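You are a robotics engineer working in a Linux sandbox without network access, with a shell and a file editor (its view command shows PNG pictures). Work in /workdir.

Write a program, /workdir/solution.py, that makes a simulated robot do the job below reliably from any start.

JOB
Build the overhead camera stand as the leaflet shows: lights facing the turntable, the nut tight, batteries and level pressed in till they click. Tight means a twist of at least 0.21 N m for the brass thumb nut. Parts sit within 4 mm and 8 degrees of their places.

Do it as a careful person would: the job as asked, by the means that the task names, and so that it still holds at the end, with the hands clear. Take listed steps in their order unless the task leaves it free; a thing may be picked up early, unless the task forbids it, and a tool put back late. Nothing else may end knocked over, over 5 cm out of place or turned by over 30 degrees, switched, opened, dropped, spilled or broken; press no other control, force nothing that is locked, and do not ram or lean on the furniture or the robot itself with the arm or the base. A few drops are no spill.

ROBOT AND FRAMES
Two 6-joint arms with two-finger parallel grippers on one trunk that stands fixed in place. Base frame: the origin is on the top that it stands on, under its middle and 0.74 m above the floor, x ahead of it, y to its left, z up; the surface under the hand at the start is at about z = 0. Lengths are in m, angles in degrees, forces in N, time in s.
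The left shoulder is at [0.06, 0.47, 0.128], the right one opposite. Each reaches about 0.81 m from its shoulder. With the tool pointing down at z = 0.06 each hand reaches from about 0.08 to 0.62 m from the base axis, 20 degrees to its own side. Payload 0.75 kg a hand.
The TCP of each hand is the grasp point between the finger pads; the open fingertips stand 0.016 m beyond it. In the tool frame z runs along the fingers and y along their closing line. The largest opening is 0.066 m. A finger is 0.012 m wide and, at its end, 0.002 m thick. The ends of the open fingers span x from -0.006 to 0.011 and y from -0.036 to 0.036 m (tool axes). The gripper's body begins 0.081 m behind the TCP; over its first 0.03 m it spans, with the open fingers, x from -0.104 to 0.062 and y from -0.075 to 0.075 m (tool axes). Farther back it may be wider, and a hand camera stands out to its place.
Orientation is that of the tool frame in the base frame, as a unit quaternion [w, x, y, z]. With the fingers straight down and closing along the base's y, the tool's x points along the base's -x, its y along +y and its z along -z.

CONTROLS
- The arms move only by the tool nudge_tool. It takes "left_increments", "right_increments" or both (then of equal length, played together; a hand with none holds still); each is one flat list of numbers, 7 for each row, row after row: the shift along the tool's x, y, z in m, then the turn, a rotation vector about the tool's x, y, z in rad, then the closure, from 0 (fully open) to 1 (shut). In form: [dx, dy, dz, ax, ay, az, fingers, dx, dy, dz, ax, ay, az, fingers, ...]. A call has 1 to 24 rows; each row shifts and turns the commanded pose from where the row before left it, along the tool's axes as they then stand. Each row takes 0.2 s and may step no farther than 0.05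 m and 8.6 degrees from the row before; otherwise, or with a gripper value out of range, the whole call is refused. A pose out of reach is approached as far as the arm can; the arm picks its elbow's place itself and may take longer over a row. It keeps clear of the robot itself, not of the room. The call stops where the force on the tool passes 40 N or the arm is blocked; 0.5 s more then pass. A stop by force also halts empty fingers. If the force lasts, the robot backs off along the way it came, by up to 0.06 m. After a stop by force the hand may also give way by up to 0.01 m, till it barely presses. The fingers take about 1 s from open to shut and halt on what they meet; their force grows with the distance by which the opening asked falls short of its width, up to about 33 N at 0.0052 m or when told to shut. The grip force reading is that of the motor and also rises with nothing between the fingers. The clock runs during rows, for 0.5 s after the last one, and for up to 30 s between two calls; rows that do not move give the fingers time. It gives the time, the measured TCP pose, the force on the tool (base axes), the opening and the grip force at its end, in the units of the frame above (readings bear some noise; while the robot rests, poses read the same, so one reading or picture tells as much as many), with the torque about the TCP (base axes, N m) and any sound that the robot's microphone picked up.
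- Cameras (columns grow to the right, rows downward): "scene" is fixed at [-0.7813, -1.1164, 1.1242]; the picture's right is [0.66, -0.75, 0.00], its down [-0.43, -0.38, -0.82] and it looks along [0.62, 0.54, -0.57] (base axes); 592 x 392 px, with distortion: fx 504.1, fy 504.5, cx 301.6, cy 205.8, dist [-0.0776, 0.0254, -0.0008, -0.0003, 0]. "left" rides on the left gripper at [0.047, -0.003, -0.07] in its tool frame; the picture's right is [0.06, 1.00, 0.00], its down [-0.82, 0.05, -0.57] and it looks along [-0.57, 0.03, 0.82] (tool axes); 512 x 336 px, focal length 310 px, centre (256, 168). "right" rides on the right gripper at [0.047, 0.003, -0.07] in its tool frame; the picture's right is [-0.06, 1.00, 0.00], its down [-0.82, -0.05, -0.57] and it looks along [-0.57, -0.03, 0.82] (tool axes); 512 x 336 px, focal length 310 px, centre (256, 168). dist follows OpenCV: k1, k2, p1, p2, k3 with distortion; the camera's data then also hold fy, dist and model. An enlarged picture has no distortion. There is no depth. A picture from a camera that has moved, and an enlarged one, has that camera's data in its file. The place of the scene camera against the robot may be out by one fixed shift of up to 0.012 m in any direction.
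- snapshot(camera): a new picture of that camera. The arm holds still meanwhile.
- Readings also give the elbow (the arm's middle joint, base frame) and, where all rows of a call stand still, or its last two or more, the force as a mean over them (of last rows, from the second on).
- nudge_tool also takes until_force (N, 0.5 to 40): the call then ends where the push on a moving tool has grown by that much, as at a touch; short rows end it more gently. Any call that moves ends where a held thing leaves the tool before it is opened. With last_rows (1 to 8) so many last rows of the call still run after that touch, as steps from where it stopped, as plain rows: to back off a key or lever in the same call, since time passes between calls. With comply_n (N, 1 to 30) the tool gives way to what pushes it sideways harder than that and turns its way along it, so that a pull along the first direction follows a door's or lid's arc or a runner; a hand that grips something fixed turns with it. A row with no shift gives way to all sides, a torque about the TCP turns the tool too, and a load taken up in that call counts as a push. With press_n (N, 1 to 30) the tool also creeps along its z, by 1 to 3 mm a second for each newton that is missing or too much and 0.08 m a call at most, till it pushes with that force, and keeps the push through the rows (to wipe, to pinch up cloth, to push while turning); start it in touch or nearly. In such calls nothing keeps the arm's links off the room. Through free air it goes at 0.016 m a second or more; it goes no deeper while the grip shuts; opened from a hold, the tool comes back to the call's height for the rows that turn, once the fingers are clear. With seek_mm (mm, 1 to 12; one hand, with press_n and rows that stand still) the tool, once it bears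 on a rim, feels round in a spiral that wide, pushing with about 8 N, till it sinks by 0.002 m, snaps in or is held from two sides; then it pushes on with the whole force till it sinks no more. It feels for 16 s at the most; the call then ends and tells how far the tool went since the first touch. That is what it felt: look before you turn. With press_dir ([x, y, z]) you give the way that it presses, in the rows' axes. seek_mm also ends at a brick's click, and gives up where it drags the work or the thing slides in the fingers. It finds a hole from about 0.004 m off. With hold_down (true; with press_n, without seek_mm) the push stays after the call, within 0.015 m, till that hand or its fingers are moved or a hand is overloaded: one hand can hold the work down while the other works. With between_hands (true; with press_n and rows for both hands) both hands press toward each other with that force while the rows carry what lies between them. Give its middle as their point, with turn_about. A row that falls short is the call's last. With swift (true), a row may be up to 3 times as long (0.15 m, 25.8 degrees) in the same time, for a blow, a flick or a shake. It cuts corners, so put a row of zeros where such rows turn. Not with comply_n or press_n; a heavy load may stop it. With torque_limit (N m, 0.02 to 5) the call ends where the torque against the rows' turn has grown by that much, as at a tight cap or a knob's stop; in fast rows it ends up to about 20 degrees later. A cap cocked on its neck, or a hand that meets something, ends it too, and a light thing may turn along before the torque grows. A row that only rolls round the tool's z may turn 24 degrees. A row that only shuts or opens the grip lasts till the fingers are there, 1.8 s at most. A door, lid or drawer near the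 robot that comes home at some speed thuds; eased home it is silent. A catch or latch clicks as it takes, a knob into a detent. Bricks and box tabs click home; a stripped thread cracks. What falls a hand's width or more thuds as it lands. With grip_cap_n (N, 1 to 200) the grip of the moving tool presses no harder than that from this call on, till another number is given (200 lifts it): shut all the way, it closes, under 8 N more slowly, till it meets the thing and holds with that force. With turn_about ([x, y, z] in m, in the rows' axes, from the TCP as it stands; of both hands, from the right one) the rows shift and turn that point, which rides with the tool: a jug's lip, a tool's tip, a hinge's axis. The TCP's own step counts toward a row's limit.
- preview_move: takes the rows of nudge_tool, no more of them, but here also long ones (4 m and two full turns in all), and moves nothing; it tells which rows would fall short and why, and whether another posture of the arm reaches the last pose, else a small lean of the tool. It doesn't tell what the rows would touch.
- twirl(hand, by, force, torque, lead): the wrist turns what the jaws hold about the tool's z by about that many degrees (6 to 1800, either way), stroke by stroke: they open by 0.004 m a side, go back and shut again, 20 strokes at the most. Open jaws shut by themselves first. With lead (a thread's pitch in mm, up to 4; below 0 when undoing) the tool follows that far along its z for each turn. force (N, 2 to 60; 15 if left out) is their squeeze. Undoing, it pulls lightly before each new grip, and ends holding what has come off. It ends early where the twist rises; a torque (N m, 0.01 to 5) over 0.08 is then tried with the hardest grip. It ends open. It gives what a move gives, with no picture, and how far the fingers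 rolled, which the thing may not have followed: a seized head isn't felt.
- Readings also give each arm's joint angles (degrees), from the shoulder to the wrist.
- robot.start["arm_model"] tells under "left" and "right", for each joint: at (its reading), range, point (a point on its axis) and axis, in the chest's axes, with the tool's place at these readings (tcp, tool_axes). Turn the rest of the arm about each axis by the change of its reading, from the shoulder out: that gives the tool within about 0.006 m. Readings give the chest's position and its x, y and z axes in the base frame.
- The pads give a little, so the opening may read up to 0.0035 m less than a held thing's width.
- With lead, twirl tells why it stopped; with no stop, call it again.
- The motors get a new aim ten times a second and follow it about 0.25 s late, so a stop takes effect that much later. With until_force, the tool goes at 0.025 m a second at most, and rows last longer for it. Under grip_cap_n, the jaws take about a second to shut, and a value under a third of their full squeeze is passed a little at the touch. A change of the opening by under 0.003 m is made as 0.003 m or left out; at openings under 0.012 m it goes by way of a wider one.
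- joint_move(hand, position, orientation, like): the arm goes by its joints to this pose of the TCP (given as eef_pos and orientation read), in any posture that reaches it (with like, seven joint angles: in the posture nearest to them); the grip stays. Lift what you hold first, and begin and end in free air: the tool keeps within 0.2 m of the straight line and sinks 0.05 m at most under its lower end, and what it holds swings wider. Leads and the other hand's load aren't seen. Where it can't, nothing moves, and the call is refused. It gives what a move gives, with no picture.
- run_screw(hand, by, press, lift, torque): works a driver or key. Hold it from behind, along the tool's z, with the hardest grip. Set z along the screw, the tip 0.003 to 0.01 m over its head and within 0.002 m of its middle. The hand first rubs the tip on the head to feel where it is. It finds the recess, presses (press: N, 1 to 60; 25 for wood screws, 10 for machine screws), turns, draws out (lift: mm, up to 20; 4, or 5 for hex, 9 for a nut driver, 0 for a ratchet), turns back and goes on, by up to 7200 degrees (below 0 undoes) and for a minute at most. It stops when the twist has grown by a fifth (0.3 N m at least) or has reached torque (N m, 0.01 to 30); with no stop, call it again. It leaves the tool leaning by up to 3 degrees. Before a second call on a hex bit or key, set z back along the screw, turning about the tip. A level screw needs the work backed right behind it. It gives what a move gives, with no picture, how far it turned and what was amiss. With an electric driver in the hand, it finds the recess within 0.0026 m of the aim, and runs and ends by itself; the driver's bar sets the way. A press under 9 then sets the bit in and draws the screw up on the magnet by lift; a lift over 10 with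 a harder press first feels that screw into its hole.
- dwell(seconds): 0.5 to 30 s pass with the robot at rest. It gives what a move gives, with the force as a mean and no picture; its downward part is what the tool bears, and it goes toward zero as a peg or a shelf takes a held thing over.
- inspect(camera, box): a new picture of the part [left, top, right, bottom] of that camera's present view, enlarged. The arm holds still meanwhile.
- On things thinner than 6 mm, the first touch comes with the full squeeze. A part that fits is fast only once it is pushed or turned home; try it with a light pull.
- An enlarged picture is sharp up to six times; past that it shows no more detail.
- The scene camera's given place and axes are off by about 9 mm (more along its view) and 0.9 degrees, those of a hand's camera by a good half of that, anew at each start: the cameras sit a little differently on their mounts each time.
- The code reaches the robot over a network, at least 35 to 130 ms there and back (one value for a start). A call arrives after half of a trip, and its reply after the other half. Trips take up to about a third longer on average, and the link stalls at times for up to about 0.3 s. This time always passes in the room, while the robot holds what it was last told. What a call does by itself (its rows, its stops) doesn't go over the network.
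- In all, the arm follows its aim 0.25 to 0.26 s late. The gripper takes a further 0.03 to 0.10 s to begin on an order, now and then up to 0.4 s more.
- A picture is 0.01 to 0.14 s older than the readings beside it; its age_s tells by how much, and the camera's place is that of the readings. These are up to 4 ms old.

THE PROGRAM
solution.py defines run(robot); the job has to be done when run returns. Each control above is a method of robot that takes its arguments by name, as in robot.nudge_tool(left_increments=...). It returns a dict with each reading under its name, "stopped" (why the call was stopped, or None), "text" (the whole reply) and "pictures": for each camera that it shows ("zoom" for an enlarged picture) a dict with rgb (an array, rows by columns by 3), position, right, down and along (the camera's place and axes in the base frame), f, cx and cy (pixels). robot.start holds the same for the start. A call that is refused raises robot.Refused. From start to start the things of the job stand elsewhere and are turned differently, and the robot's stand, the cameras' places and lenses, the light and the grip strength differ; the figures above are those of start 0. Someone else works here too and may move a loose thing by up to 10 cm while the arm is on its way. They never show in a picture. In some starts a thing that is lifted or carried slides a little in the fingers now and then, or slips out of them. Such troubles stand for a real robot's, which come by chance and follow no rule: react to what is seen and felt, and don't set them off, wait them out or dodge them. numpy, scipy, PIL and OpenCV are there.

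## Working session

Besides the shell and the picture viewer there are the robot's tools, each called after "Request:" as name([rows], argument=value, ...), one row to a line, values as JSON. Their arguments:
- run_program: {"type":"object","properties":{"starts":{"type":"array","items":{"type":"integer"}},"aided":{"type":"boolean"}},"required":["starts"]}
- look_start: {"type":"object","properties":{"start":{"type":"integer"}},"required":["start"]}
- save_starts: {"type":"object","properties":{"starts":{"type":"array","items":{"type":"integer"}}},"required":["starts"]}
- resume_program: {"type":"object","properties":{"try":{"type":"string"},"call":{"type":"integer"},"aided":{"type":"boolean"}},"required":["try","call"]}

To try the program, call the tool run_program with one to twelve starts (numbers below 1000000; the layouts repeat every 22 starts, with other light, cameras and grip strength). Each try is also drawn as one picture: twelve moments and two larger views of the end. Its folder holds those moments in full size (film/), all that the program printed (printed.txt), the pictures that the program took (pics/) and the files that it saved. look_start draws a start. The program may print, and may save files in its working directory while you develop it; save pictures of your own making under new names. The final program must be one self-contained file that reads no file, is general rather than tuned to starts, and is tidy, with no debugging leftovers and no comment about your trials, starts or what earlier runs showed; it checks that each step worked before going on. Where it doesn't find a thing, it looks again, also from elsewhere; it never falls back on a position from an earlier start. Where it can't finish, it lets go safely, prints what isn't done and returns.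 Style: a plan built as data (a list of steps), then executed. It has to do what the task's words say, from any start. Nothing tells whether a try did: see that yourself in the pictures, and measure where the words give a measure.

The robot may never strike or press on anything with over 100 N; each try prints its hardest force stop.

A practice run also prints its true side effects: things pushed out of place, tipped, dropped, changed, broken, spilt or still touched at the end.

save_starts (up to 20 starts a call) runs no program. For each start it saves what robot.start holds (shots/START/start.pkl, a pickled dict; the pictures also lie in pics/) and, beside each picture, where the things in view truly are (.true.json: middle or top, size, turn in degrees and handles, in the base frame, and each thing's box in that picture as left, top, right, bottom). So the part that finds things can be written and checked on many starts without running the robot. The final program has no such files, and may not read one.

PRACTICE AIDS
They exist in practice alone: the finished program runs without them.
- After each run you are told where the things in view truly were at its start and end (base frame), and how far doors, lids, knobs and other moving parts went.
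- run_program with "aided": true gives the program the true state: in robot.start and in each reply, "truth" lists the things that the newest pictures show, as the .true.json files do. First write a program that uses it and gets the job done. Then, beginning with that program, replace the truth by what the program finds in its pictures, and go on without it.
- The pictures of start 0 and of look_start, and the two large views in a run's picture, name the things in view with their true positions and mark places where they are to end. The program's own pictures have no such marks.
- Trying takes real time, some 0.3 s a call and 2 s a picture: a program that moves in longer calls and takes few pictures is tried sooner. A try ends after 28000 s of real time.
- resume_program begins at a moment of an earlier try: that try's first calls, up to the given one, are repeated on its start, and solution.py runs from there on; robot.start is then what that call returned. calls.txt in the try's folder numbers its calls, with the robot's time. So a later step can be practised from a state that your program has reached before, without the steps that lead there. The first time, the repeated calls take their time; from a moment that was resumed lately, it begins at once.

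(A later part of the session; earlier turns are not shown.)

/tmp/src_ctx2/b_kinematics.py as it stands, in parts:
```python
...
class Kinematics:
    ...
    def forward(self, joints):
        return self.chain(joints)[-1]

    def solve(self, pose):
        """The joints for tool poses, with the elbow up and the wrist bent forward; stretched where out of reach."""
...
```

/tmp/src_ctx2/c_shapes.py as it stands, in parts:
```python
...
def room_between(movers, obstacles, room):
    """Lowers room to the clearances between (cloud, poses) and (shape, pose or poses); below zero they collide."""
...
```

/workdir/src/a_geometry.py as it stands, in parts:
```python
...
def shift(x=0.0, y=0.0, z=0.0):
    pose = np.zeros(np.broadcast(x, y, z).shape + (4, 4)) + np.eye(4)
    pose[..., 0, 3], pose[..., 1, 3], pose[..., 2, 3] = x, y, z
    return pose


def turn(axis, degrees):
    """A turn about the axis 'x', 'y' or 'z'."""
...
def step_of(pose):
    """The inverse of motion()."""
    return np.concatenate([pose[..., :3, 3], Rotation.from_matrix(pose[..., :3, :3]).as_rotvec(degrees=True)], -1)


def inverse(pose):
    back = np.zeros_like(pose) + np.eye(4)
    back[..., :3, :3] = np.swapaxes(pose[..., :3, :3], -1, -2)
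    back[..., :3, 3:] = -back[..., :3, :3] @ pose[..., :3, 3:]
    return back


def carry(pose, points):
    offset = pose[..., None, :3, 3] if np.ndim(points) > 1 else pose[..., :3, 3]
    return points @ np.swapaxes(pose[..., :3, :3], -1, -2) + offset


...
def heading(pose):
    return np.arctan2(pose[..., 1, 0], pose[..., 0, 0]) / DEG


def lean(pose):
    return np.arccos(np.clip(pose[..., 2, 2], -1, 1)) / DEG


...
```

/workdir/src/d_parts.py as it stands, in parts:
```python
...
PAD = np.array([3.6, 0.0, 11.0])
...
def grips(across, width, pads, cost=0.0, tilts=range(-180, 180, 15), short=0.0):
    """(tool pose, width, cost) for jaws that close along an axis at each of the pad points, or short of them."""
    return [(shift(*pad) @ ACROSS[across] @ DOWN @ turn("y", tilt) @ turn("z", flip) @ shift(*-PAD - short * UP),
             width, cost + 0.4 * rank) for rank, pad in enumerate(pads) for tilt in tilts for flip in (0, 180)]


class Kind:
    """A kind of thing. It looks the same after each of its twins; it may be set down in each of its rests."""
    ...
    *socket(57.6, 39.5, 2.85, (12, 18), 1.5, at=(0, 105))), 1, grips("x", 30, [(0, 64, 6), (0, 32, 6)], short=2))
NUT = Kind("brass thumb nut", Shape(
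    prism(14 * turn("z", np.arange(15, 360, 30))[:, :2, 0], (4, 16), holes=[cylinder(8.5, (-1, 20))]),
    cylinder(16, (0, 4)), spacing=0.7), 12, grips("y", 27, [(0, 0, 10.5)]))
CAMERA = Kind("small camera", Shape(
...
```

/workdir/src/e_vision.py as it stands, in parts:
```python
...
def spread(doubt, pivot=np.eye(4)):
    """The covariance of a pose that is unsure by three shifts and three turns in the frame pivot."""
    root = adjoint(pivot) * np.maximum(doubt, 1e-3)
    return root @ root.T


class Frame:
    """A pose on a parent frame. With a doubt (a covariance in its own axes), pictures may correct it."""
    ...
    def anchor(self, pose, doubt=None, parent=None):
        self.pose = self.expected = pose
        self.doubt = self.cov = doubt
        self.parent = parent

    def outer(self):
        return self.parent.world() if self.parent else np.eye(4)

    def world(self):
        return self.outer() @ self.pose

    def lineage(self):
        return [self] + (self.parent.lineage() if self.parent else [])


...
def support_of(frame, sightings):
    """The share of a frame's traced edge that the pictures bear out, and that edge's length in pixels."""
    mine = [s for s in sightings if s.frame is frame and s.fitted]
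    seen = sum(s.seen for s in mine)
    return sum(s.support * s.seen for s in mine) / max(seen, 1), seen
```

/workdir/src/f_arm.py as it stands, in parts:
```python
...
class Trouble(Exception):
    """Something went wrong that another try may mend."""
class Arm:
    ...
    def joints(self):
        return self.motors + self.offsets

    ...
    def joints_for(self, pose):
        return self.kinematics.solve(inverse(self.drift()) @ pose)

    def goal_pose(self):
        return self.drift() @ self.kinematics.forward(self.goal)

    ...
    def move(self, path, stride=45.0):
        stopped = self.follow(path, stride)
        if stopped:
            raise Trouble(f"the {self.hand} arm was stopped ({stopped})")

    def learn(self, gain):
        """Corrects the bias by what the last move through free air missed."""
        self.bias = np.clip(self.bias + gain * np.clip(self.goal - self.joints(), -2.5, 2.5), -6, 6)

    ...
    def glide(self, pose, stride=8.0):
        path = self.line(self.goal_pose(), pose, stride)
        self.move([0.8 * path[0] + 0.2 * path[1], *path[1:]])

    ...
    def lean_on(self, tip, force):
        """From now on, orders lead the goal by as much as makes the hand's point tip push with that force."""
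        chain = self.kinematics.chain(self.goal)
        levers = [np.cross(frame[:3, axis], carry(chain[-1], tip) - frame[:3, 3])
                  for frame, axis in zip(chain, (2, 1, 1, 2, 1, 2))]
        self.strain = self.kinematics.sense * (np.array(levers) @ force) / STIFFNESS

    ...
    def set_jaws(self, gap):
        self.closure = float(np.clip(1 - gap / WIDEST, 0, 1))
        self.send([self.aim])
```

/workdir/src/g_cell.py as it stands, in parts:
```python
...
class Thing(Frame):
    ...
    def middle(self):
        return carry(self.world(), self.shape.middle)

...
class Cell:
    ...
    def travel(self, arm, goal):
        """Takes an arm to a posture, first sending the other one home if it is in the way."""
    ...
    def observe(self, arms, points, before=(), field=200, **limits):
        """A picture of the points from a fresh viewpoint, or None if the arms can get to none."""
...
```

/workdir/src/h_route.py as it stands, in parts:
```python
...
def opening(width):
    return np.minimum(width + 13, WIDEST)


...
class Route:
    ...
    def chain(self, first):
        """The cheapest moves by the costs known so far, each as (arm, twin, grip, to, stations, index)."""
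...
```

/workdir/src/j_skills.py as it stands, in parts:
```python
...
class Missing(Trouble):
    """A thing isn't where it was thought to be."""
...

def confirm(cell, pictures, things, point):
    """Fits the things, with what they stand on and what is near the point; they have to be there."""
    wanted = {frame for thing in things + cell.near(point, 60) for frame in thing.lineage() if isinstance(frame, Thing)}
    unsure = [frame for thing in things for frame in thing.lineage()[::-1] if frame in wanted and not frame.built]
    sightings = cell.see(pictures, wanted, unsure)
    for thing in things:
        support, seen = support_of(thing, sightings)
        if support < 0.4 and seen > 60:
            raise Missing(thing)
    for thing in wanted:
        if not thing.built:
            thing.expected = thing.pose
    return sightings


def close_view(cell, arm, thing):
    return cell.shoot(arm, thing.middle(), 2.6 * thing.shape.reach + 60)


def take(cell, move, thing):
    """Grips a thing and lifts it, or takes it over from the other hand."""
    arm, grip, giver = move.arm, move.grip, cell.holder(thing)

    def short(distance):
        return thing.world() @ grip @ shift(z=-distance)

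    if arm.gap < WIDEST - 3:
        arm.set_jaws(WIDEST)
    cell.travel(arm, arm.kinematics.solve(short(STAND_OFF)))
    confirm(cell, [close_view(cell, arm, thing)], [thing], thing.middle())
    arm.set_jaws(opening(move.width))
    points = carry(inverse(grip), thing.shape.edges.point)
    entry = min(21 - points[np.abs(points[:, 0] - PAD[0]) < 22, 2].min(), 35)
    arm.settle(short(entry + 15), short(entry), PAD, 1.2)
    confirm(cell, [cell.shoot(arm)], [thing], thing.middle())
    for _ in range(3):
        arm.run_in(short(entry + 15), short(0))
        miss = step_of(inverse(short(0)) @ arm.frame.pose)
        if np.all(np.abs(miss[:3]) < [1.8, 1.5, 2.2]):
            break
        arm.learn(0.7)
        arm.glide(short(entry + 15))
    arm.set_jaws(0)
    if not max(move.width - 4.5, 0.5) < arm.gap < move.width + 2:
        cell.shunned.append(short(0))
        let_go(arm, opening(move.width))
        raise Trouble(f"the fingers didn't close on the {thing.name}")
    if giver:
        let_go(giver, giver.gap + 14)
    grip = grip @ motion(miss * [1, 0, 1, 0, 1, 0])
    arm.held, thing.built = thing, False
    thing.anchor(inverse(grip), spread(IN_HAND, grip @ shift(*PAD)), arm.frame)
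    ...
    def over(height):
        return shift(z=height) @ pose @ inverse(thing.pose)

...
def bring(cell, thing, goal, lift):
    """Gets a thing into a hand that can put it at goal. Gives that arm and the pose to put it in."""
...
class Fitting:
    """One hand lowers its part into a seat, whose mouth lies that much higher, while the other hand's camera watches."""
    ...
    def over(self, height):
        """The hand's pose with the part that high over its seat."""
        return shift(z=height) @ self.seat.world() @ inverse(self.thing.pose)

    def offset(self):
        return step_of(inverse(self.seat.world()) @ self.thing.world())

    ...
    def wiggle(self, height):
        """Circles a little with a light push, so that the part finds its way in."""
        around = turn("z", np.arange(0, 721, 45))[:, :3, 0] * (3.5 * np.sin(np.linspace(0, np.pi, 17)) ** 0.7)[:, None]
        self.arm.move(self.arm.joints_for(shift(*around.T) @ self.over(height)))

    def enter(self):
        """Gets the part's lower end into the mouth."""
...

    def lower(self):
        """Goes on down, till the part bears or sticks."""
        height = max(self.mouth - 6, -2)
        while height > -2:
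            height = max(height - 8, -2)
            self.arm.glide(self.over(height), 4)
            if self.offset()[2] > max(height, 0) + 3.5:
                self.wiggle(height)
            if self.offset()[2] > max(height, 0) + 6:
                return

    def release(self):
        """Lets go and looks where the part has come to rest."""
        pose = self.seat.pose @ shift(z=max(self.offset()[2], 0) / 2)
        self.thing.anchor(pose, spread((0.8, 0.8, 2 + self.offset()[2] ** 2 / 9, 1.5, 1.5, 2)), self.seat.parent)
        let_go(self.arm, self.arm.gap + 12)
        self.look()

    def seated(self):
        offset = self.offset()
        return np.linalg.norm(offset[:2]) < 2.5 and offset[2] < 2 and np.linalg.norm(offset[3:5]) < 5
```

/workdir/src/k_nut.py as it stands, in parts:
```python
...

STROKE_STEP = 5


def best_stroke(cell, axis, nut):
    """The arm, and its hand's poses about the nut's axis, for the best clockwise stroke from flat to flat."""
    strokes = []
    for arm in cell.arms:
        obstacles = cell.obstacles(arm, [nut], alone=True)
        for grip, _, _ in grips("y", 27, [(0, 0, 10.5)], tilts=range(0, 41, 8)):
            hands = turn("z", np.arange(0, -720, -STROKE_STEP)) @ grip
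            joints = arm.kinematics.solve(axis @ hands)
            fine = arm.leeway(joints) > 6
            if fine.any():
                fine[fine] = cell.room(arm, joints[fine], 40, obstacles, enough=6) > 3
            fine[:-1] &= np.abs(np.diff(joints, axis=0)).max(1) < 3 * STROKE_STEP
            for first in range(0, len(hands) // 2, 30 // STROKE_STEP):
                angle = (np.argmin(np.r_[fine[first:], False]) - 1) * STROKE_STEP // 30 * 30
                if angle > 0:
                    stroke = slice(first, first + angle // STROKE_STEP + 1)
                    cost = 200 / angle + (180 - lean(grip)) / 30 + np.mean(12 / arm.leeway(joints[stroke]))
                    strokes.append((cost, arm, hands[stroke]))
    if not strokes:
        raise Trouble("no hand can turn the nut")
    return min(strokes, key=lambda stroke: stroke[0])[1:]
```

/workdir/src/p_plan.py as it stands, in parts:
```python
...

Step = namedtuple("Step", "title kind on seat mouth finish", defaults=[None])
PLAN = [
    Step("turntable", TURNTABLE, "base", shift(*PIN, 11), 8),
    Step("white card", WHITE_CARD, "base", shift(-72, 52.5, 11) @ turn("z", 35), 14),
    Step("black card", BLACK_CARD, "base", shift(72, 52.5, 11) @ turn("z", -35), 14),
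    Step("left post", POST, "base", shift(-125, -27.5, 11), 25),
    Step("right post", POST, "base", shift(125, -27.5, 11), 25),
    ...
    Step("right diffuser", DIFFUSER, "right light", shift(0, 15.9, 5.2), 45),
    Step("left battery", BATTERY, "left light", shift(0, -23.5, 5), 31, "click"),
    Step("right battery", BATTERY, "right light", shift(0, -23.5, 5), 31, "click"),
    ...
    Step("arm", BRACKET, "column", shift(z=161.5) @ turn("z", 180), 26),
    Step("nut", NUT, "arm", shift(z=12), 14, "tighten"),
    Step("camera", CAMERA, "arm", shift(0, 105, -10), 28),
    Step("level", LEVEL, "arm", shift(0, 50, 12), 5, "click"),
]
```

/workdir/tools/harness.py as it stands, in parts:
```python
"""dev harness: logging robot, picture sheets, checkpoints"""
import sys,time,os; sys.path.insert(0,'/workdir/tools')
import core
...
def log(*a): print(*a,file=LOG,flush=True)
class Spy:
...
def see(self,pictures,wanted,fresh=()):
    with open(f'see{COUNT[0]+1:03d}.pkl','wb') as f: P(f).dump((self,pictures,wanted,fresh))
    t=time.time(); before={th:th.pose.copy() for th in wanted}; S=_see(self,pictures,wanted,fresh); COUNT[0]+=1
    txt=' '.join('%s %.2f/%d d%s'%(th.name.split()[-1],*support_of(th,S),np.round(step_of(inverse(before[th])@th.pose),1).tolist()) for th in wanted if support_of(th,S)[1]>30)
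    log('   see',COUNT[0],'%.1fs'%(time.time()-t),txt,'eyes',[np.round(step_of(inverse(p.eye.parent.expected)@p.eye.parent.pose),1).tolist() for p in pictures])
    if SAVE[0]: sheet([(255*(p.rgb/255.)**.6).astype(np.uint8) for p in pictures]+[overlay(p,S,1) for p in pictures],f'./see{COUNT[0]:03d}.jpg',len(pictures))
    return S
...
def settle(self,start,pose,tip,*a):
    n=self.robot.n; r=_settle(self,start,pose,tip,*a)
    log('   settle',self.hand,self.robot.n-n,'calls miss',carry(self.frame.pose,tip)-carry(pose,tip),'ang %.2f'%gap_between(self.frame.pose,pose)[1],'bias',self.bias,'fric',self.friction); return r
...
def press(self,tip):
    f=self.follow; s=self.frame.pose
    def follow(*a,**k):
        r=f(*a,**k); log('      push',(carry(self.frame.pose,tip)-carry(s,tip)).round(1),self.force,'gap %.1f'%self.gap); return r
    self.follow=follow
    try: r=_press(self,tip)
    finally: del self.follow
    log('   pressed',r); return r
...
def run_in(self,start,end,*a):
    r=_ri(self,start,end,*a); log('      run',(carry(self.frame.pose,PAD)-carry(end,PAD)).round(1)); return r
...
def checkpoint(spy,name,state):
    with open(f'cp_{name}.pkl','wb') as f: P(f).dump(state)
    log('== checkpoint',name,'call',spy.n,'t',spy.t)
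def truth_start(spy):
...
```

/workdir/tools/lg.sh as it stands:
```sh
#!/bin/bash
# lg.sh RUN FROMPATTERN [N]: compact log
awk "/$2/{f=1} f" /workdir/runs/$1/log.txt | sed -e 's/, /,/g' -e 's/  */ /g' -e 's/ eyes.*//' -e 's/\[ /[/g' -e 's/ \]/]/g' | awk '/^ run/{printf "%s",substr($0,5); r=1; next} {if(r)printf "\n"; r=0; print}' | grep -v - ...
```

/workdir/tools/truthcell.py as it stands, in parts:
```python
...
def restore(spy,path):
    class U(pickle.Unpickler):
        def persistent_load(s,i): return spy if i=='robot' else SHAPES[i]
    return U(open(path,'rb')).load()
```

```bash
cd /workdir
cat >> src/k_nut.py <<'E'


def stroke(arm, axis, length, earlier):
    """Turns the gripped nut until the stroke ends, the twist is ample or the fingers slip.

    The twist is what the hand reads beyond its readings in the earlier strokes. Gives the angle and the highest twist.
    """
    arm.goal = 0.3 * arm.goal + 0.7 * arm.joints()
    arm.set_jaws(0)
    grip, gap, centre = inverse(axis) @ arm.goal_pose(), arm.gap, carry(inverse(arm.frame.pose), axis[:3, 3])
    if not NUT_FLATS - 3 < gap < NUT_FLATS + 2:
        return 0, 0.0
    angle, twist, peak, readings = 0, 0.0, 0.0, []
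    while angle < length and peak < AMPLE_TWIST and (peak < TIGHT or twist > peak - 0.1):
        step = min(12 if twist < 0.07 else 3, length - angle)
        angle += step
        arm.lean_on(PAD, -5 * UP)
        stopped = arm.follow(arm.joints_for(axis @ turn("z", [step / 2 - angle, -angle]) @ grip))
        reading = (arm.torque + np.cross((arm.frame.pose - axis)[:3, 3] / 1000, arm.force))[2]
        readings.append((angle, reading))
        twist = reading - np.median([np.interp(angle, *each) for each in earlier]) if earlier else 0.0
        peak = max(peak, twist)
        aside = np.linalg.norm((carry(arm.frame.pose, centre) - axis[:3, 3])[:2])
        if stopped or abs(arm.gap - gap) > 1.2 or aside > 4:
            break
    if angle == length:
        earlier.append(np.transpose(readings))
    return angle, peak


def tighten(cell, nut, seat):
    """Runs the nut down to its seat on the column, stroke by stroke, till it takes the twist that is asked."""
    def axis():
        return nut.outer() @ shift(z=nut.pose[2, 3]) @ turn("z", heading(nut.pose))

    arm, hands = best_stroke(cell, axis(), nut)
    length, back = (len(hands) - 1) * STROKE_STEP, shift(z=-20)
    cell.travel(arm, arm.kinematics.solve(axis() @ hands[0] @ shift(z=-STAND_OFF)))
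    arm.set_jaws(opening(NUT_FLATS))
    confirm(cell, [close_view(cell, arm, nut)], [nut], nut.middle())
    arm.settle(axis() @ hands[0] @ back @ back, axis() @ hands[0] @ back, PAD, 1.2)
    watching, earlier, unseen, stalls = cell.observe([arm.peer], carry(nut.world(), nut.shape.corners)), [], 0, 0
    for _ in range(4000 // length + 4):
        close_in(arm, axis() @ hands[0] @ back, axis() @ hands[0])
        angle, twist = stroke(arm, axis(), length, earlier)
        arm.strain = np.zeros(6)
        arm.move([arm.goal])
        arm.set_jaws(opening(NUT_FLATS))
        arm.glide(arm.goal_pose() @ back)
        unseen += angle
        if unseen > 230 or angle < length or twist > TIGHT:
            nut.anchor(nut.pose @ turn("z", -(angle % 30)), spread((0.4, 0.4, 1.5, 1, 1, 8)), nut.parent)
            pictures = [close_view(cell, each, nut) for each in (cell.arms if watching else [arm])]
            confirm(cell, pictures, [nut], nut.middle())
            unseen, down = 0, (nut.pose - seat)[2, 3] < 1.5
            stalls += angle < length
            if down and twist > (SURE_TWIST if stalls < 3 else TIGHT):
                arm.glide(arm.goal_pose() @ back)
                return
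            if stalls > 5:
                break
        arm.move(arm.joints_for(axis() @ hands[round(angle / STROKE_STEP)::-3] @ back))
    raise Trouble("the nut doesn't come tight")
E
python - <<'E'
import re
p='/workdir/src/k_nut.py'; s=open(p).read()
s=s.replace("STROKE_STEP = 5\n","STROKE_STEP = 5\nTIGHT, SURE_TWIST, AMPLE_TWIST = 0.21, 0.28, 0.32  # N m\n")
s=s.replace('grips("y", 27, [(0, 0, 10.5)], tilts=range(0, 41, 8))','grips("y", NUT_FLATS, [(0, 0, 10.5)], tilts=range(0, 41, 8))').replace("joints[fine], 40, obstacles","joints[fine], opening(NUT_FLATS), obstacles")
open(p,'w').write(s)
p='/workdir/src/d_parts.py'; s=open(p).read()
s=s.replace('NUT = Kind("brass','NUT_FLATS = 27\nNUT = Kind("brass').replace('12, grips("y", 27, [(0, 0, 10.5)]))','12, grips("y", NUT_FLATS, [(0, 0, 10.5)]))')
open(p,'w').write(s)
p='/workdir/src/j_skills.py'; s=open(p).read()
s=s.replace('''    for _ in range(3):
        arm.run_in(short(entry + 15), short(0))
        miss = step_of(inverse(short(0)) @ arm.frame.pose)
        if np.all(np.abs(miss[:3]) < [1.8, 1.5, 2.2]):
            break
        arm.learn(0.7)
        arm.glide(short(entry + 15))
    arm.set_jaws(0)
''','''    miss = close_in(arm, short(entry + 15), short(0))
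    arm.set_jaws(0)
''')
s=s.replace('''def take(cell, move, thing):''','''def close_in(arm, start, end):
    """Brings the open fingers round a thing, in another run if they stop too far off. Gives what they miss by."""
    for tries_left in (2, 1, 0):
        arm.run_in(start, end)
        miss = step_of(inverse(end) @ arm.frame.pose)
        if np.all(np.abs(miss[:3]) < [1.8, 1.5, 2.2]) or not tries_left:
            return miss
        arm.learn(0.7)
        arm.glide(start)


def take(cell, move, thing):''')
s=s.replace('''    sightings = cell.see(pictures, wanted, unsure)
    for thing in things:
        support, seen = support_of(thing, sightings)
        if support < 0.4 and seen > 60:
            raise Missing(thing)
''','''    for searched in (unsure, [frame for thing in things for frame in thing.lineage()[::-1] if frame in wanted]):
        sightings = cell.see(pictures, wanted, searched)
        missing = [thing for thing in things if belied(thing, sightings)]
        if not missing:
            break
    else:
        raise Missing(missing[0])
''')
s=s.replace('''def confirm(cell''','''def belied(thing, sightings):
    support, seen = support_of(thing, sightings)
    return support < 0.4 and seen > 60


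def confirm(cell''')
s=s.replace('''    def lower(self):
        """Goes on down, till the part bears or sticks."""
        height = max(self.mouth - 6, -2)
        while height > -2:
            height = max(height - 8, -2)
            self.arm.glide(self.over(height), 4)
            if self.offset()[2] > max(height, 0) + 3.5:
                self.wiggle(height)
            if self.offset()[2] > max(height, 0) + 6:
                return

    def release(self):
        """Lets go and looks where the part has come to rest."""
        pose = self.seat.pose @ shift(z=max(self.offset()[2], 0) / 2)
''','''    def lower(self, catch):
        """Goes on down to the height where a catch or thread begins, unless the part sticks before."""
        height = max(self.mouth - 6, -2)
        while height > catch - 2:
            height = max(height - 8, catch - 2)
            self.arm.glide(self.over(height), 4)
            if self.offset()[2] > max(height, catch) + 3.5:
                self.wiggle(height)
            if self.offset()[2] > max(height, catch) + 6:
                return

    def release(self, rest):
        """Lets go and looks where the part has come to lie; it is expected at the height rest."""
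        pose = self.seat.pose @ shift(z=(max(self.offset()[2], rest) + rest) / 2)
''').replace("2 + self.offset()[2] ** 2 / 9, 1.5","2 + (self.offset()[2] - rest) ** 2 / 9, 1.5")
open(p,'w').write(s)
p='/workdir/src/p_plan.py'; s=open(p).read()
s=s.replace('"title kind on seat mouth finish", defaults=[None]','"title kind on seat mouth finish catch", defaults=[None, 0]').replace('31, "click")','31, "click", 13)')
s=s.replace('Step("nut", NUT, "arm", shift(z=12), 14, "tighten")','Step("nut", NUT, "column", shift(z=173.5), 13.5, "tighten", 6.5)').replace('shift(0, 105, -10), 28)','shift(0, 105, -10), 22)').replace('5, "click"),','5, "click", 3),')
open(p,'w').write(s)
E
cat >> tools/harness.py <<'E'
_stroke=core.stroke
def stroke(arm,axis,length,earlier):
    f=arm.follow; rows=[]
    def follow(*a,**k):
        r=f(*a,**k); rows.append('%.2f'%(arm.torque+np.cross((arm.frame.pose-axis)[:3,3]/1000,arm.force))[2]); return r
    arm.follow=follow
    try: r=_stroke(arm,axis,length,earlier)
    finally: del arm.follow
    log('  stroke',arm.hand,length,'tilt %.0f'%(180-lean(arm.frame.pose)),'z %.1f'%axis[2,3],'->',r[0],'peak %.2f'%r[1],'gap %.1f'%arm.gap,' '.join(rows)); return r
core.stroke=stroke
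E
cat > solution.py <<'E'
import sys; sys.path.insert(0,'/workdir/tools')
from harness import *
import traceback
def run(robot):
    spy=Spy(robot); cell=truth_start(spy); done={'base':cell.base}
    checkpoint(spy,'cal',(cell,done))
    try:
      for step in [PLAN[i] for i in (11,12,13,14,15)]:
        log('##',step.title,spy.t); on=done[step.on]
        goal=on.world()@step.seat
        th=min([t for t in cell.things if t.kind is step.kind and not t.built],key=lambda t:np.linalg.norm(t.middle()-goal[:3,3]))
        arm,pose=core.bring(cell,th,goal,step.mouth+30)
        seat=Frame(inverse(on.world())@pose,parent=on)
        f=Fitting(cell,arm,seat,step.mouth)
        cell.travel(arm,arm.kinematics.solve(f.over(step.mouth+30)))
        checkpoint(spy,step.title+'_near',(cell,done,f))
        f.enter(); f.lower(step.catch)
        if step.finish=='click': arm.press(PAD)
        f.release(step.catch if step.finish=='tighten' else 0)
        if step.finish=='tighten': checkpoint(spy,'nut_on',(cell,done,f)); core.tighten(cell,th,step.seat)
        log('  SEATED',f.seated(),f.offset())
        found=th.pose@inverse(seat.pose)@step.seat
        th.anchor(step.seat,spread(SEATED),on); th.built=True; done[step.title]=th
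        if step.kind is not NUT: th.pose=found
        checkpoint(spy,step.title.replace(' ','_'),(cell,done))
    except Exception: log(traceback.format_exc())
E
export OMP_NUM_THREADS=1; cd /tmp && python -c "
import sys; sys.path.insert(0,'/workdir/tools'); import harness"
```

```text
(no output)
```

Request:
run_program(starts=[3,10,6], aided=true)

```text
start 3: the program ran to its end; ended at 245 s after 130 calls; force stops 0; side effects: none; picture: runs/025_start3/film.png
truly, at the start (base frame, m): stand base middle [0.258, -0.057, 0.031], turned 19.0 degrees; turntable middle [0.179, -0.339, 0.014], turned -14.0 degrees; camera column middle [0.278, 0.339, 0.1], turned -95.0 degrees; camera arm middle [0.338, 0.17, 0.009], turned -86.0 degrees; small camera middle [0.311, -0.509, 0.025], turned 61.0 degrees; light post middle [0.223, 0.344, 0.046], turned -95.0 degrees; panel light middle [0.354, 0.427, 0.025], turned -85.0 degrees; daylight diffuser middle [0.308, -0.404, 0.038], turned -92.0 degrees; light post middle [0.332, 0.334, 0.046], turned -95.0 degrees; panel light middle [0.573, 0.234, 0.025], turned 0.0 degrees; daylight diffuser middle [0.352, -0.406, 0.038], turned -92.0 degrees; white bounce card middle [0.396, -0.407, 0.049], turned -92.0 degrees; black bounce card middle [0.439, -0.409, 0.049], turned -92.0 degrees; brass thumb nut middle [0.349, -0.288, 0.008], turned 166.0 degrees; bubble level middle [0.533, -0.307, 0.008], turned 126.0 degrees; light battery middle [0.473, 0.142, 0.007], turned -178.0 degrees
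truly, at the end (base frame, m): stand base middle [0.258, -0.057, 0.031], turned 19.0 degrees; turntable middle [0.179, -0.339, 0.014], turned -14.0 degrees; camera column middle [0.233, 0.016, 0.105], turned -161.0 degrees; camera arm middle [0.338, 0.17, 0.009], turned -85.0 degrees; small camera middle [0.311, -0.509, 0.025], turned 61.0 degrees; light post middle [0.223, 0.344, 0.046], turned -95.0 degrees; panel light middle [0.354, 0.427, 0.025], turned -85.0 degrees; daylight diffuser middle [0.308, -0.404, 0.038], turned -92.0 degrees; light post middle [0.332, 0.334, 0.046], turned -95.0 degrees; panel light middle [0.573, 0.234, 0.025], turned 0.0 degrees; daylight diffuser middle [0.352, -0.406, 0.038], turned -92.0 degrees; white bounce card middle [0.396, -0.407, 0.049], turned -92.0 degrees; black bounce card middle [0.439, -0.409, 0.049], turned -92.0 degrees; brass thumb nut middle [0.349, -0.288, 0.008], turned 166.0 degrees; bubble level middle [0.533, -0.307, 0.008], turned 126.0 degrees; light battery middle [0.473, 0.142, 0.007], turned -178.0 degrees

start 10: the program ran to its end; ended at 440 s after 246 calls; force stops 0; side effects: none; picture: runs/025_start10/film.png
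truly, at the start (base frame, m): stand base middle [0.351, -0.029, 0.031], turned -94.0 degrees; turntable middle [0.334, -0.282, 0.014], turned -67.0 degrees; camera column middle [0.201, 0.333, 0.1], turned -76.0 degrees; camera arm middle [0.232, 0.198, 0.009], turned 102.0 degrees; small camera middle [0.493, -0.339, 0.025], turned -172.0 degrees; light post middle [0.147, 0.32, 0.046], turned -76.0 degrees; panel light middle [0.404, 0.356, 0.025], turned 41.0 degrees; daylight diffuser middle [0.258, -0.431, 0.038], turned -97.0 degrees; light post middle [0.254, 0.346, 0.046], turned -76.0 degrees; panel light middle [0.408, 0.222, 0.025], turned 125.0 degrees; daylight diffuser middle [0.302, -0.436, 0.038], turned -97.0 degrees; white bounce card middle [0.346, -0.441, 0.049], turned -97.0 degrees; black bounce card middle [0.389, -0.446, 0.049], turned -97.0 degrees; brass thumb nut middle [0.469, -0.243, 0.008], turned 30.0 degrees; bubble level middle [0.05, -0.23, 0.008], turned -94.0 degrees; light battery middle [0.233, 0.494, 0.007], turned -15.0 degrees
truly, at the end (base frame, m):

start 6: the program ran to its end; ended at 237 s after 137 calls; force stops 0; side effects: none; picture: runs/025_start6/film.png
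truly, at the start (base frame, m): stand base middle [0.312, -0.019, 0.031], turned -90.0 degrees; turntable middle [0.134, -0.255, 0.014], turned 105.0 degrees; camera column middle [0.261, 0.434, 0.1], turned -101.0 degrees; camera arm middle [0.091, 0.234, 0.009], turned 154.0 degrees; small camera middle [0.469, -0.005, 0.025], turned -158.0 degrees; light post middle [0.207, 0.445, 0.046], turned -101.0 degrees; panel light middle [0.229, 0.254, 0.025], turned -39.0 degrees; daylight diffuser middle [0.303, -0.427, 0.038], turned -78.0 degrees; light post middle [0.315, 0.423, 0.046], turned -101.0 degrees; panel light middle [0.47, 0.321, 0.025], turned -150.0 degrees; daylight diffuser middle [0.346, -0.418, 0.038], turned -78.0 degrees; white bounce card middle [0.389, -0.409, 0.049], turned -78.0 degrees; black bounce card middle [0.433, -0.399, 0.049], turned -78.0 degrees; brass thumb nut middle [0.169, -0.068, 0.008], turned 126.0 degrees; light battery middle [0.43, 0.211, 0.007], turned -10.0 degrees; light battery middle [0.34, 0.333, 0.007], turned -20.0 degrees
truly, at the end (base frame, m): stand base middle [0.312, -0.019, 0.031], turned -90.0 degrees; turntable middle [0.134, -0.255, 0.014], turned 105.0 degrees; camera column middle [0.389, -0.019, 0.105], turned 90.0 degrees; camera arm middle [0.091, 0.234, 0.009], turned 154.0 degrees; small camera middle [0.469, -0.005, 0.025], turned -158.0 degrees; light post middle [0.207, 0.445, 0.046], turned -101.0 degrees; panel light middle [0.229, 0.254, 0.025], turned -39.0 degrees; light post middle [0.315, 0.423, 0.046], turned -101.0 degrees; panel light middle [0.47, 0.321, 0.025], turned -150.0 degrees; brass thumb nut middle [0.169, -0.068, 0.008], turned 126.0 degrees; bubble level middle [0.238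, -0.248, 0.008], turned -8.0 degrees; light battery middle [0.43, 0.211, 0.007], turned -10.0 degrees; light battery middle [0.34, 0.333, 0.007], turned -20.0 degrees; post block middle [0.261, 0.434, 0.015], turned -11.0 degrees; card block middle [0.368, -0.413, 0.014], turned -78.0 degrees
```

```bash
cd /workdir; for k in 3 10 6; do echo == $k; tail -22 runs/025_start$k/log.txt | cut -c1-220; done
```

```text
== 3
      run [-0.7  0.4 -0.6]
   ! 130 nudge_tool stopped in row 7 (left hand): the held thing left the tool; the commanded pose is now the measured one left joints allow a turn about the tool's z of: [40.0, -310.0]|stopped in row 7 (left hand): the 
Traceback (most recent call last):
  File "solution.py", line 12, in run
    arm,pose=core.bring(cell,th,goal,step.mouth+30)
             ~~~~~~~~~~^^^^^^^^^^^^^^^^^^^^^^^^^^^^
  File "/workdir/src/j_skills.py", line 107, in bring
    take(cell, Route(cell, thing, goal, lift, False).best(), thing)
    ~~~~^^^^^^^^^^^^^^^^^^^^^^^^^^^^^^^^^^^^^^^^^^^^^^^^^^^^^^^^^^^
  File "/workdir/tools/harness.py", line 54, in take
    log('  take',th.name,m.arm.hand,'to',m.to,'tilt %.0f'%(180-lean(th.world()@m.grip)),'pad',carry(m.grip,PAD).round(0),'call',cell.robot.n); _take(cell,m,th); log('  took gap',m.arm.gap)
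                                                                                                                                               ~~~~~^^^^^^^^^^^
  File "/workdir/src/j_skills.py", line 77, in take
    arm.glide(shift(z=LIFT) @ arm.goal_pose(), 6)
    ~~~~~~~~~^^^^^^^^^^^^^^^^^^^^^^^^^^^^^^^^^^^^
  File "/workdir/src/f_arm.py", line 128, in glide
    self.move([0.8 * path[0] + 0.2 * path[1], *path[1:]])
    ~~~~~~~~~^^^^^^^^^^^^^^^^^^^^^^^^^^^^^^^^^^^^^^^^^^^^
  File "/workdir/src/f_arm.py", line 111, in move
    raise Trouble(f"the {self.hand} arm was stopped ({stopped})")
core.Trouble: the left arm was stopped (stopped in row 7 (left hand): the held thing left the tool; the commanded pose is now the measured one)

== 10
   see 18 0.4s nut 0.85/573 d[-1.4, 0.1, 0.1, -0.1, -0.1, -10.6] eyes [[-1.3, -0.9, 2.3, 0.2, -0.2, -0.4]]
      run [ 0.1  0.2 -2.1]
      run [-0.6 -0.5  0.3]
   settle right 4 calls miss [-0.6  -0.46  0.32] ang 0.21 bias [-0.1  -1.29 -0.53 -0.23  0.18 -0.12] fric [0.22 0.82 0.58 0.12 0.19 0.3 ]
   see 19 0.3s nut 0.97/308 d[-0.0, 0.4, 0.0, 0.1, 0.0, -2.5] eyes [[0.0, -0.0, 0.4, 0.1, 0.2, -0.1]]
      run [-0.7 -0.3 -0.3]
  took gap 26.3
   ! 246 nudge_tool stopped in row 4 (right hand): the held thing left the tool; the commanded pose is now the measured one right joints allow a turn about the tool's z of: [230.0, -110.0]|stopped in row 4 (right hand): 
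Traceback (most recent call last):
  File "solution.py", line 15, in run
    cell.travel(arm,arm.kinematics.solve(f.over(step.mouth+30)))
    ~~~~~~~~~~~^^^^^^^^^^^^^^^^^^^^^^^^^^^^^^^^^^^^^^^^^^^^^^^^^
  File "/workdir/src/g_cell.py", line 103, in travel
    self.travel_alone(arm, goal, way)
    ~~~~~~~~~~~~~~~~~^^^^^^^^^^^^^^^^
  File "/workdir/src/g_cell.py", line 110, in travel_alone
    arm.move(way)
    ~~~~~~~~^^^^^
  File "/workdir/src/f_arm.py", line 111, in move
    raise Trouble(f"the {self.hand} arm was stopped ({stopped})")
core.Trouble: the right arm was stopped (stopped in row 4 (right hand): the held thing left the tool; the commanded pose is now the measured one)

== 6
    arm,pose=core.bring(cell,th,goal,step.mouth+30)
             ~~~~~~~~~~^^^^^^^^^^^^^^^^^^^^^^^^^^^^
  File "/workdir/src/j_skills.py", line 107, in bring
    take(cell, Route(cell, thing, goal, lift, False).best(), thing)
    ~~~~^^^^^^^^^^^^^^^^^^^^^^^^^^^^^^^^^^^^^^^^^^^^^^^^^^^^^^^^^^^
  File "/workdir/tools/harness.py", line 54, in take
    log('  take',th.name,m.arm.hand,'to',m.to,'tilt %.0f'%(180-lean(th.world()@m.grip)),'pad',carry(m.grip,PAD).round(0),'call',cell.robot.n); _take(cell,m,th); log('  took gap',m.arm.gap)
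                                                                                                                                               ~~~~~^^^^^^^^^^^
  File "/workdir/src/j_skills.py", line 65, in take
    miss = close_in(arm, short(entry + 15), short(0))
  File "/workdir/src/j_skills.py", line 41, in close_in
    arm.run_in(start, end)
    ~~~~~~~~~~^^^^^^^^^^^^
  File "/workdir/tools/harness.py", line 58, in run_in
    r=_ri(self,start,end,*a); log('      run',(carry(self.frame.pose,PAD)-carry(end,PAD)).round(1)); return r
  File "/workdir/src/f_arm.py", line 139, in run_in
    self.move([path[0] + back / 2, *path])
    ~~~~~~~~~^^^^^^^^^^^^^^^^^^^^^^^^^^^^^
  File "/workdir/src/f_arm.py", line 111, in move
    raise Trouble(f"the {self.hand} arm was stopped ({stopped})")
core.Trouble: the left arm was stopped (out of reach)
```

```bash
cd /workdir; tools/lg.sh 025_start3 "## arm" 20; echo; tools/lg.sh 025_start6 "## arm" 20;  tools/lg.sh 025_start10 "## nut" 20; grep -h "held thing left" runs/0*/log.txt | wc -l; grep -c "took gap" runs/0*/log.txt; grep -B3 "^   ! .*held thing left" runs/0*/log.txt | grep -v -E "run \[|settle" | cut -c1-150
```

```text
## arm 219.1
 take camera arm left to seat tilt 15 pad [-0. 31. 8.] call 115
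 see 6 0.5s arm 0.89/1108 d[1.8,-5.3,-0.2,0.1,-0.0,0.7]
 [2. 0.4 2.] [-1.5 -0.4 0.9] [1. -0.7 0.6]
 see 7 0.6s arm 0.90/1491 d[-0.1,0.3,-0.1,0.1,0.0,-0.3]
 [-0.7 0.4 -0.6]
 ! 130 nudge_tool stopped in row 7 (left hand): the held thing left the tool; the commanded pose is now the measured one left joints allow a turn about the tool's z of: [40.0,-310.0]|stopped in row 7 (left hand
Traceback (most recent call last):
core.Trouble: the left arm was stopped (stopped in row 7 (left hand): the held thing left the tool; the commanded pose is now the measured one)


## arm 209.3
 take camera arm left to seat tilt 30 pad [0. 33. 8.] call 122
 see 6 0.6s arm 0.91/1902 d[-2.4,-1.0,0.0,-0.0,-0.0,0.6]
 [0.4 2.2 0.9] [1. -0.6 -0.6] [-0.9 0.3 0.1]
 see 7 0.5s arm 0.90/2109 d[-0.3,0.0,0.0,-0.0,-0.0,0.0]
 ! 137 nudge_tool None left hand out of reach,approached as far as the arm can: row 7 (row 7: the arm would meet the robot's body; short by 0.004 m and 0.0 degrees)|left joints allow a turn about the tool's z o
Traceback (most recent call last):
core.Trouble: the left arm was stopped (out of reach)

## nut 408.2
 take brass thumb nut right to seat tilt 30 pad [0. 0. 10.] call 231
 see 18 0.4s nut 0.85/573 d[-1.4,0.1,0.1,-0.1,-0.1,-10.6]
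 [0.1 0.2 -2.1] [-0.6 -0.5 0.3]
 see 19 0.3s nut 0.97/308 d[-0.0,0.4,0.0,0.1,0.0,-2.5]
 [-0.7 -0.3 -0.3]
 took gap 26.3
 ! 246 nudge_tool stopped in row 4 (right hand): the held thing left the tool; the commanded pose is now the measured one right joints allow a turn about the tool's z of: [230.0,-110.0]|stopped in row 4 (right 
Traceback (most recent call last):
core.Trouble: the right arm was stopped (stopped in row 4 (right hand): the held thing left the tool; the commanded pose is now the measured one)

11
runs/005_start4/log.txt:0
runs/006_start11/log.txt:0
runs/007_start11/log.txt:0
runs/008_start0/log.txt:0
runs/008_start16/log.txt:0
runs/008_start3/log.txt:0
runs/009_start11/log.txt:0
runs/010_start11/log.txt:0
runs/010_start4/log.txt:0
runs/011_start11/log.txt:0
runs/011_start4/log.txt:0
runs/012_start0/log.txt:6
runs/012_start11/log.txt:5
runs/012_start4/log.txt:3
runs/013_start0/log.txt:3
runs/013_start3/log.txt:5
runs/014_start1/log.txt:0
runs/014_start2/log.txt:5
runs/014_start3/log.txt:6
runs/015_start11/log.txt:0
runs/015_start3/log.txt:0
runs/016_start3/log.txt:0
runs/017_start3/log.txt:0
runs/018_start10/log.txt:4
runs/018_start3/log.txt:3
runs/019_start3/log.txt:2
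runs/020_start3/log.txt:0
runs/021_start3/log.txt:0
runs/022_start3/log.txt:0
runs/023_start3/log.txt:2
runs/024_start3/log.txt:1
runs/025_start10/log.txt:4
runs/025_start3/log.txt:2
runs/025_start6/log.txt:2
runs/009_start11/log.txt-   see 33 0.4s post 0.79/1020 d[0.0, 0.1, 0.0, 0.6, -0.1, -0.1] base 0.89/2306 d[0.1, -0.1, -0.0, -0.0, 0.0, 0.0] eyes [[0.8,
runs/009_start11/log.txt-    lined rel [-0.04  0.48 27.82  0.64 -0.01 -0.4 ] F [-0.6, -0.5, 1.2] gap 10.9
runs/009_start11/log.txt:   ! 260 nudge_tool stopped in row 2 (left hand): the held thing left the tool; the commanded pose is now the measured one le
--
runs/012_start11/log.txt-  took gap 10.9
runs/012_start11/log.txt:   ! 264 nudge_tool stopped in row 8 (left hand): the held thing left the tool; the commanded pose is now the measured one le
--
runs/013_start0/log.txt-   see 12 0.4s light 0.79/1153 d[-0.1, -0.2, -0.0, -0.0, -0.0, 0.2] eyes [[0.1, 0.1, -0.5, 0.1, 0.0, 0.0]]
runs/013_start0/log.txt-  took gap 55.199999999999996
runs/013_start0/log.txt:   ! 153 nudge_tool stopped in row 6 (left hand): the held thing left the tool; the commanded pose is now the measured one lef
--
runs/024_start3/log.txt-    2205 lag 1.5 pos [ 1.4 -1.7 -1.4] [-1.8  5.1  0. ] T 0.47 gap 26.5 
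runs/024_start3/log.txt-    2220 lag 1.2 pos [ 0.4 -3.7 -1. ] [-0.4  2.1  0.4] T 0.26 gap 26.1 
runs/024_start3/log.txt-    2235 lag 0.9 pos [-3.3 -5.1 -1.2] [ 2.3 -2.2  0.5] T 0.11 gap 23.4 
runs/024_start3/log.txt:   ! 455 nudge_tool stopped in row 2 (left hand): the held thing left the tool; the commanded pose is now the measured one lef
--
runs/025_start10/log.txt-   see 19 0.3s nut 0.97/308 d[-0.0, 0.4, 0.0, 0.1, 0.0, -2.5] eyes [[0.0, -0.0, 0.4, 0.1, 0.2, -0.1]]
runs/025_start10/log.txt-  took gap 26.3
runs/025_start10/log.txt:   ! 246 nudge_tool stopped in row 4 (right hand): the held thing left the tool; the commanded pose is now the measured one r
--
runs/025_start3/log.txt-   see 7 0.6s arm 0.90/1491 d[-0.1, 0.3, -0.1, 0.1, 0.0, -0.3] eyes [[0.2, 0.1, -0.1, 0.1, 0.1, -0.0]]
runs/025_start3/log.txt:   ! 130 nudge_tool stopped in row 7 (left hand): the held thing left the tool; the commanded pose is now the measured one lef
```

View /workdir/runs/025_start10/film.png

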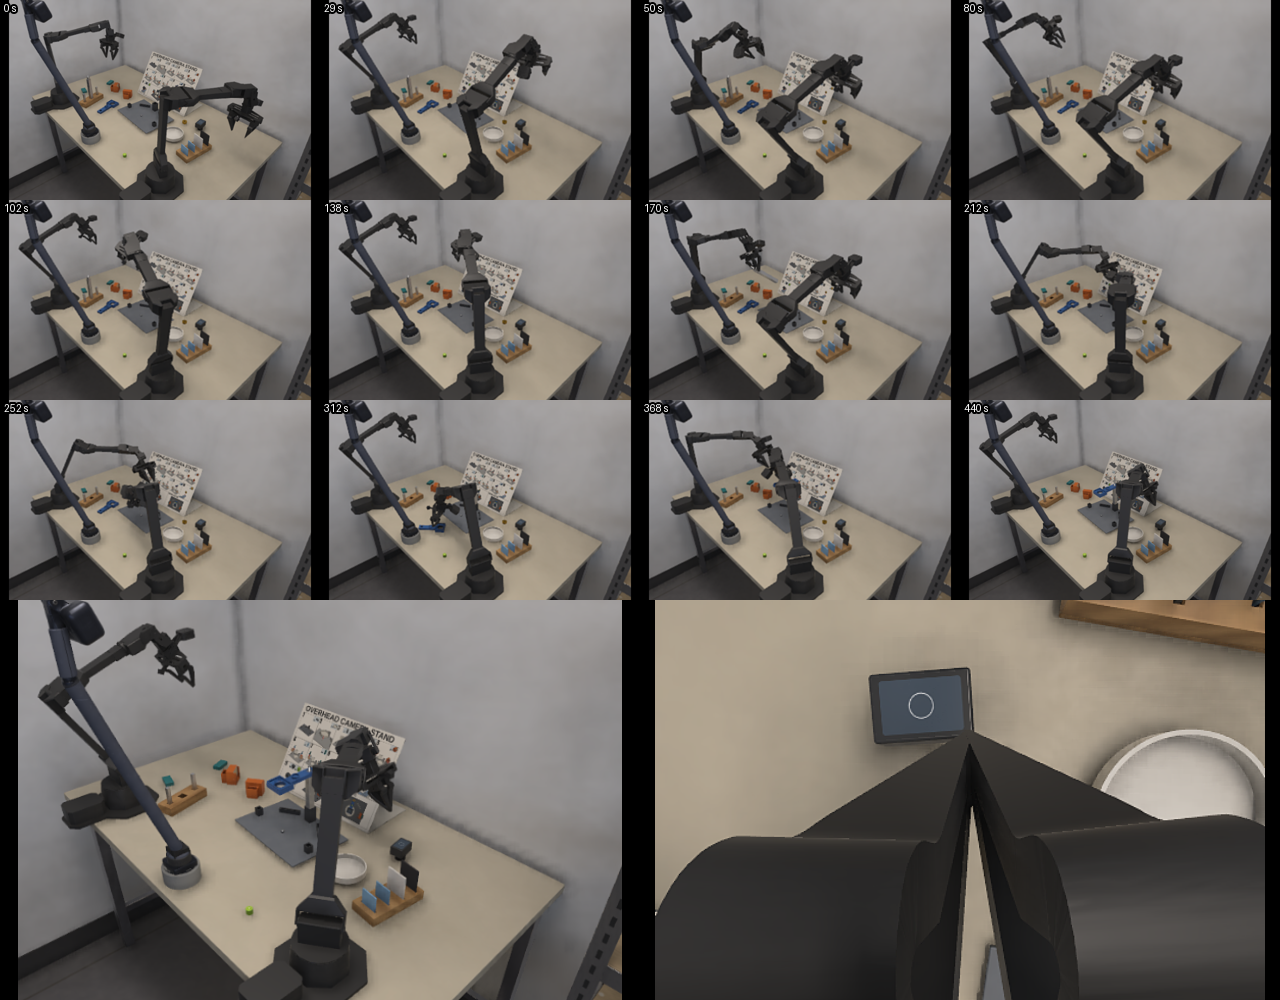

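```bash
cd /workdir; grep "! 137" runs/025_start6/log.txt; cat > /tmp/s1.py <<'E'
import sys; sys.path.insert(0,'/workdir/tools')
from truthcell import *
cell,pics,wanted,fresh=restore(None,'/workdir/runs/025_start6/see007.pkl')
arm=cell.arms[0]; print(arm.motors,arm.offsets,arm.frame.pose)
P=arm.kinematics.forward(arm.motors)@shift(z=20); J=arm.kinematics.solve(P); print(J,P)
ch=arm.kinematics.chain(J[None])
for nm,ob in (('mast',[(MAST,np.eye(4))]),('foot',[cell.feet[arm]]),('top',[(TOP_ARM,ch[1][0])])):
    print(nm,[room_between([(c,ch[-1])],ob,np.array([300.]))[0].round() for c in HAND_CLOUDS],[room_between([(c,ch[2])],ob,np.array([300.]))[0].round() for c in LOWER_ARM_CLOUDS])
E
OMP_NUM_THREADS=1 python /tmp/s1.py; grep -h "robot's body\|meet" runs/0*/log.txt | cut -c1-250
```

```text
   ! 137 nudge_tool None left hand out of reach, approached as far as the arm can: row 7 (row 7: the arm would meet the robot's body; short by 0.004 m and 0.0 degrees)|left joints allow a turn about the tool's z of: [270.0, 0.0]
[ 64.48 -21.46 156.25  46.47  31.41  95.06] [ 0.15  0.07  0.2  -1.22  1.57 -1.99] [[ -0.37  -0.9   -0.21  87.41]
 [ -0.78   0.43  -0.45 235.7 ]
 [  0.5   -0.    -0.87  43.97]
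 [  0.     0.     0.     1.  ]]
[ 67.08 -15.73 156.49  54.77  26.26  87.8 ] [[ -0.32  -0.93  -0.19  86.82]
 [ -0.79   0.37  -0.48 220.88]
 [  0.52  -0.    -0.86  29.38]
 [  0.     0.     0.     1.  ]]
mast [np.float64(184.0), np.float64(208.0), np.float64(243.0), np.float64(159.0), np.float64(233.0)] [np.float64(295.0), np.float64(220.0), np.float64(300.0)]
foot [np.float64(63.0), np.float64(81.0), np.float64(26.0), np.float64(114.0), np.float64(78.0)] [np.float64(202.0), np.float64(87.0), np.float64(293.0)]
top [np.float64(93.0), np.float64(113.0), np.float64(61.0), np.float64(164.0), np.float64(96.0)] [np.float64(-5.0), np.float64(63.0), np.float64(-38.0)]
   ! 137 nudge_tool None left hand out of reach, approached as far as the arm can: row 7 (row 7: the arm would meet the robot's body; short by 0.004 m and 0.0 degrees)|left joints allow a turn about the tool's z of: [270.0, 0.0]
```

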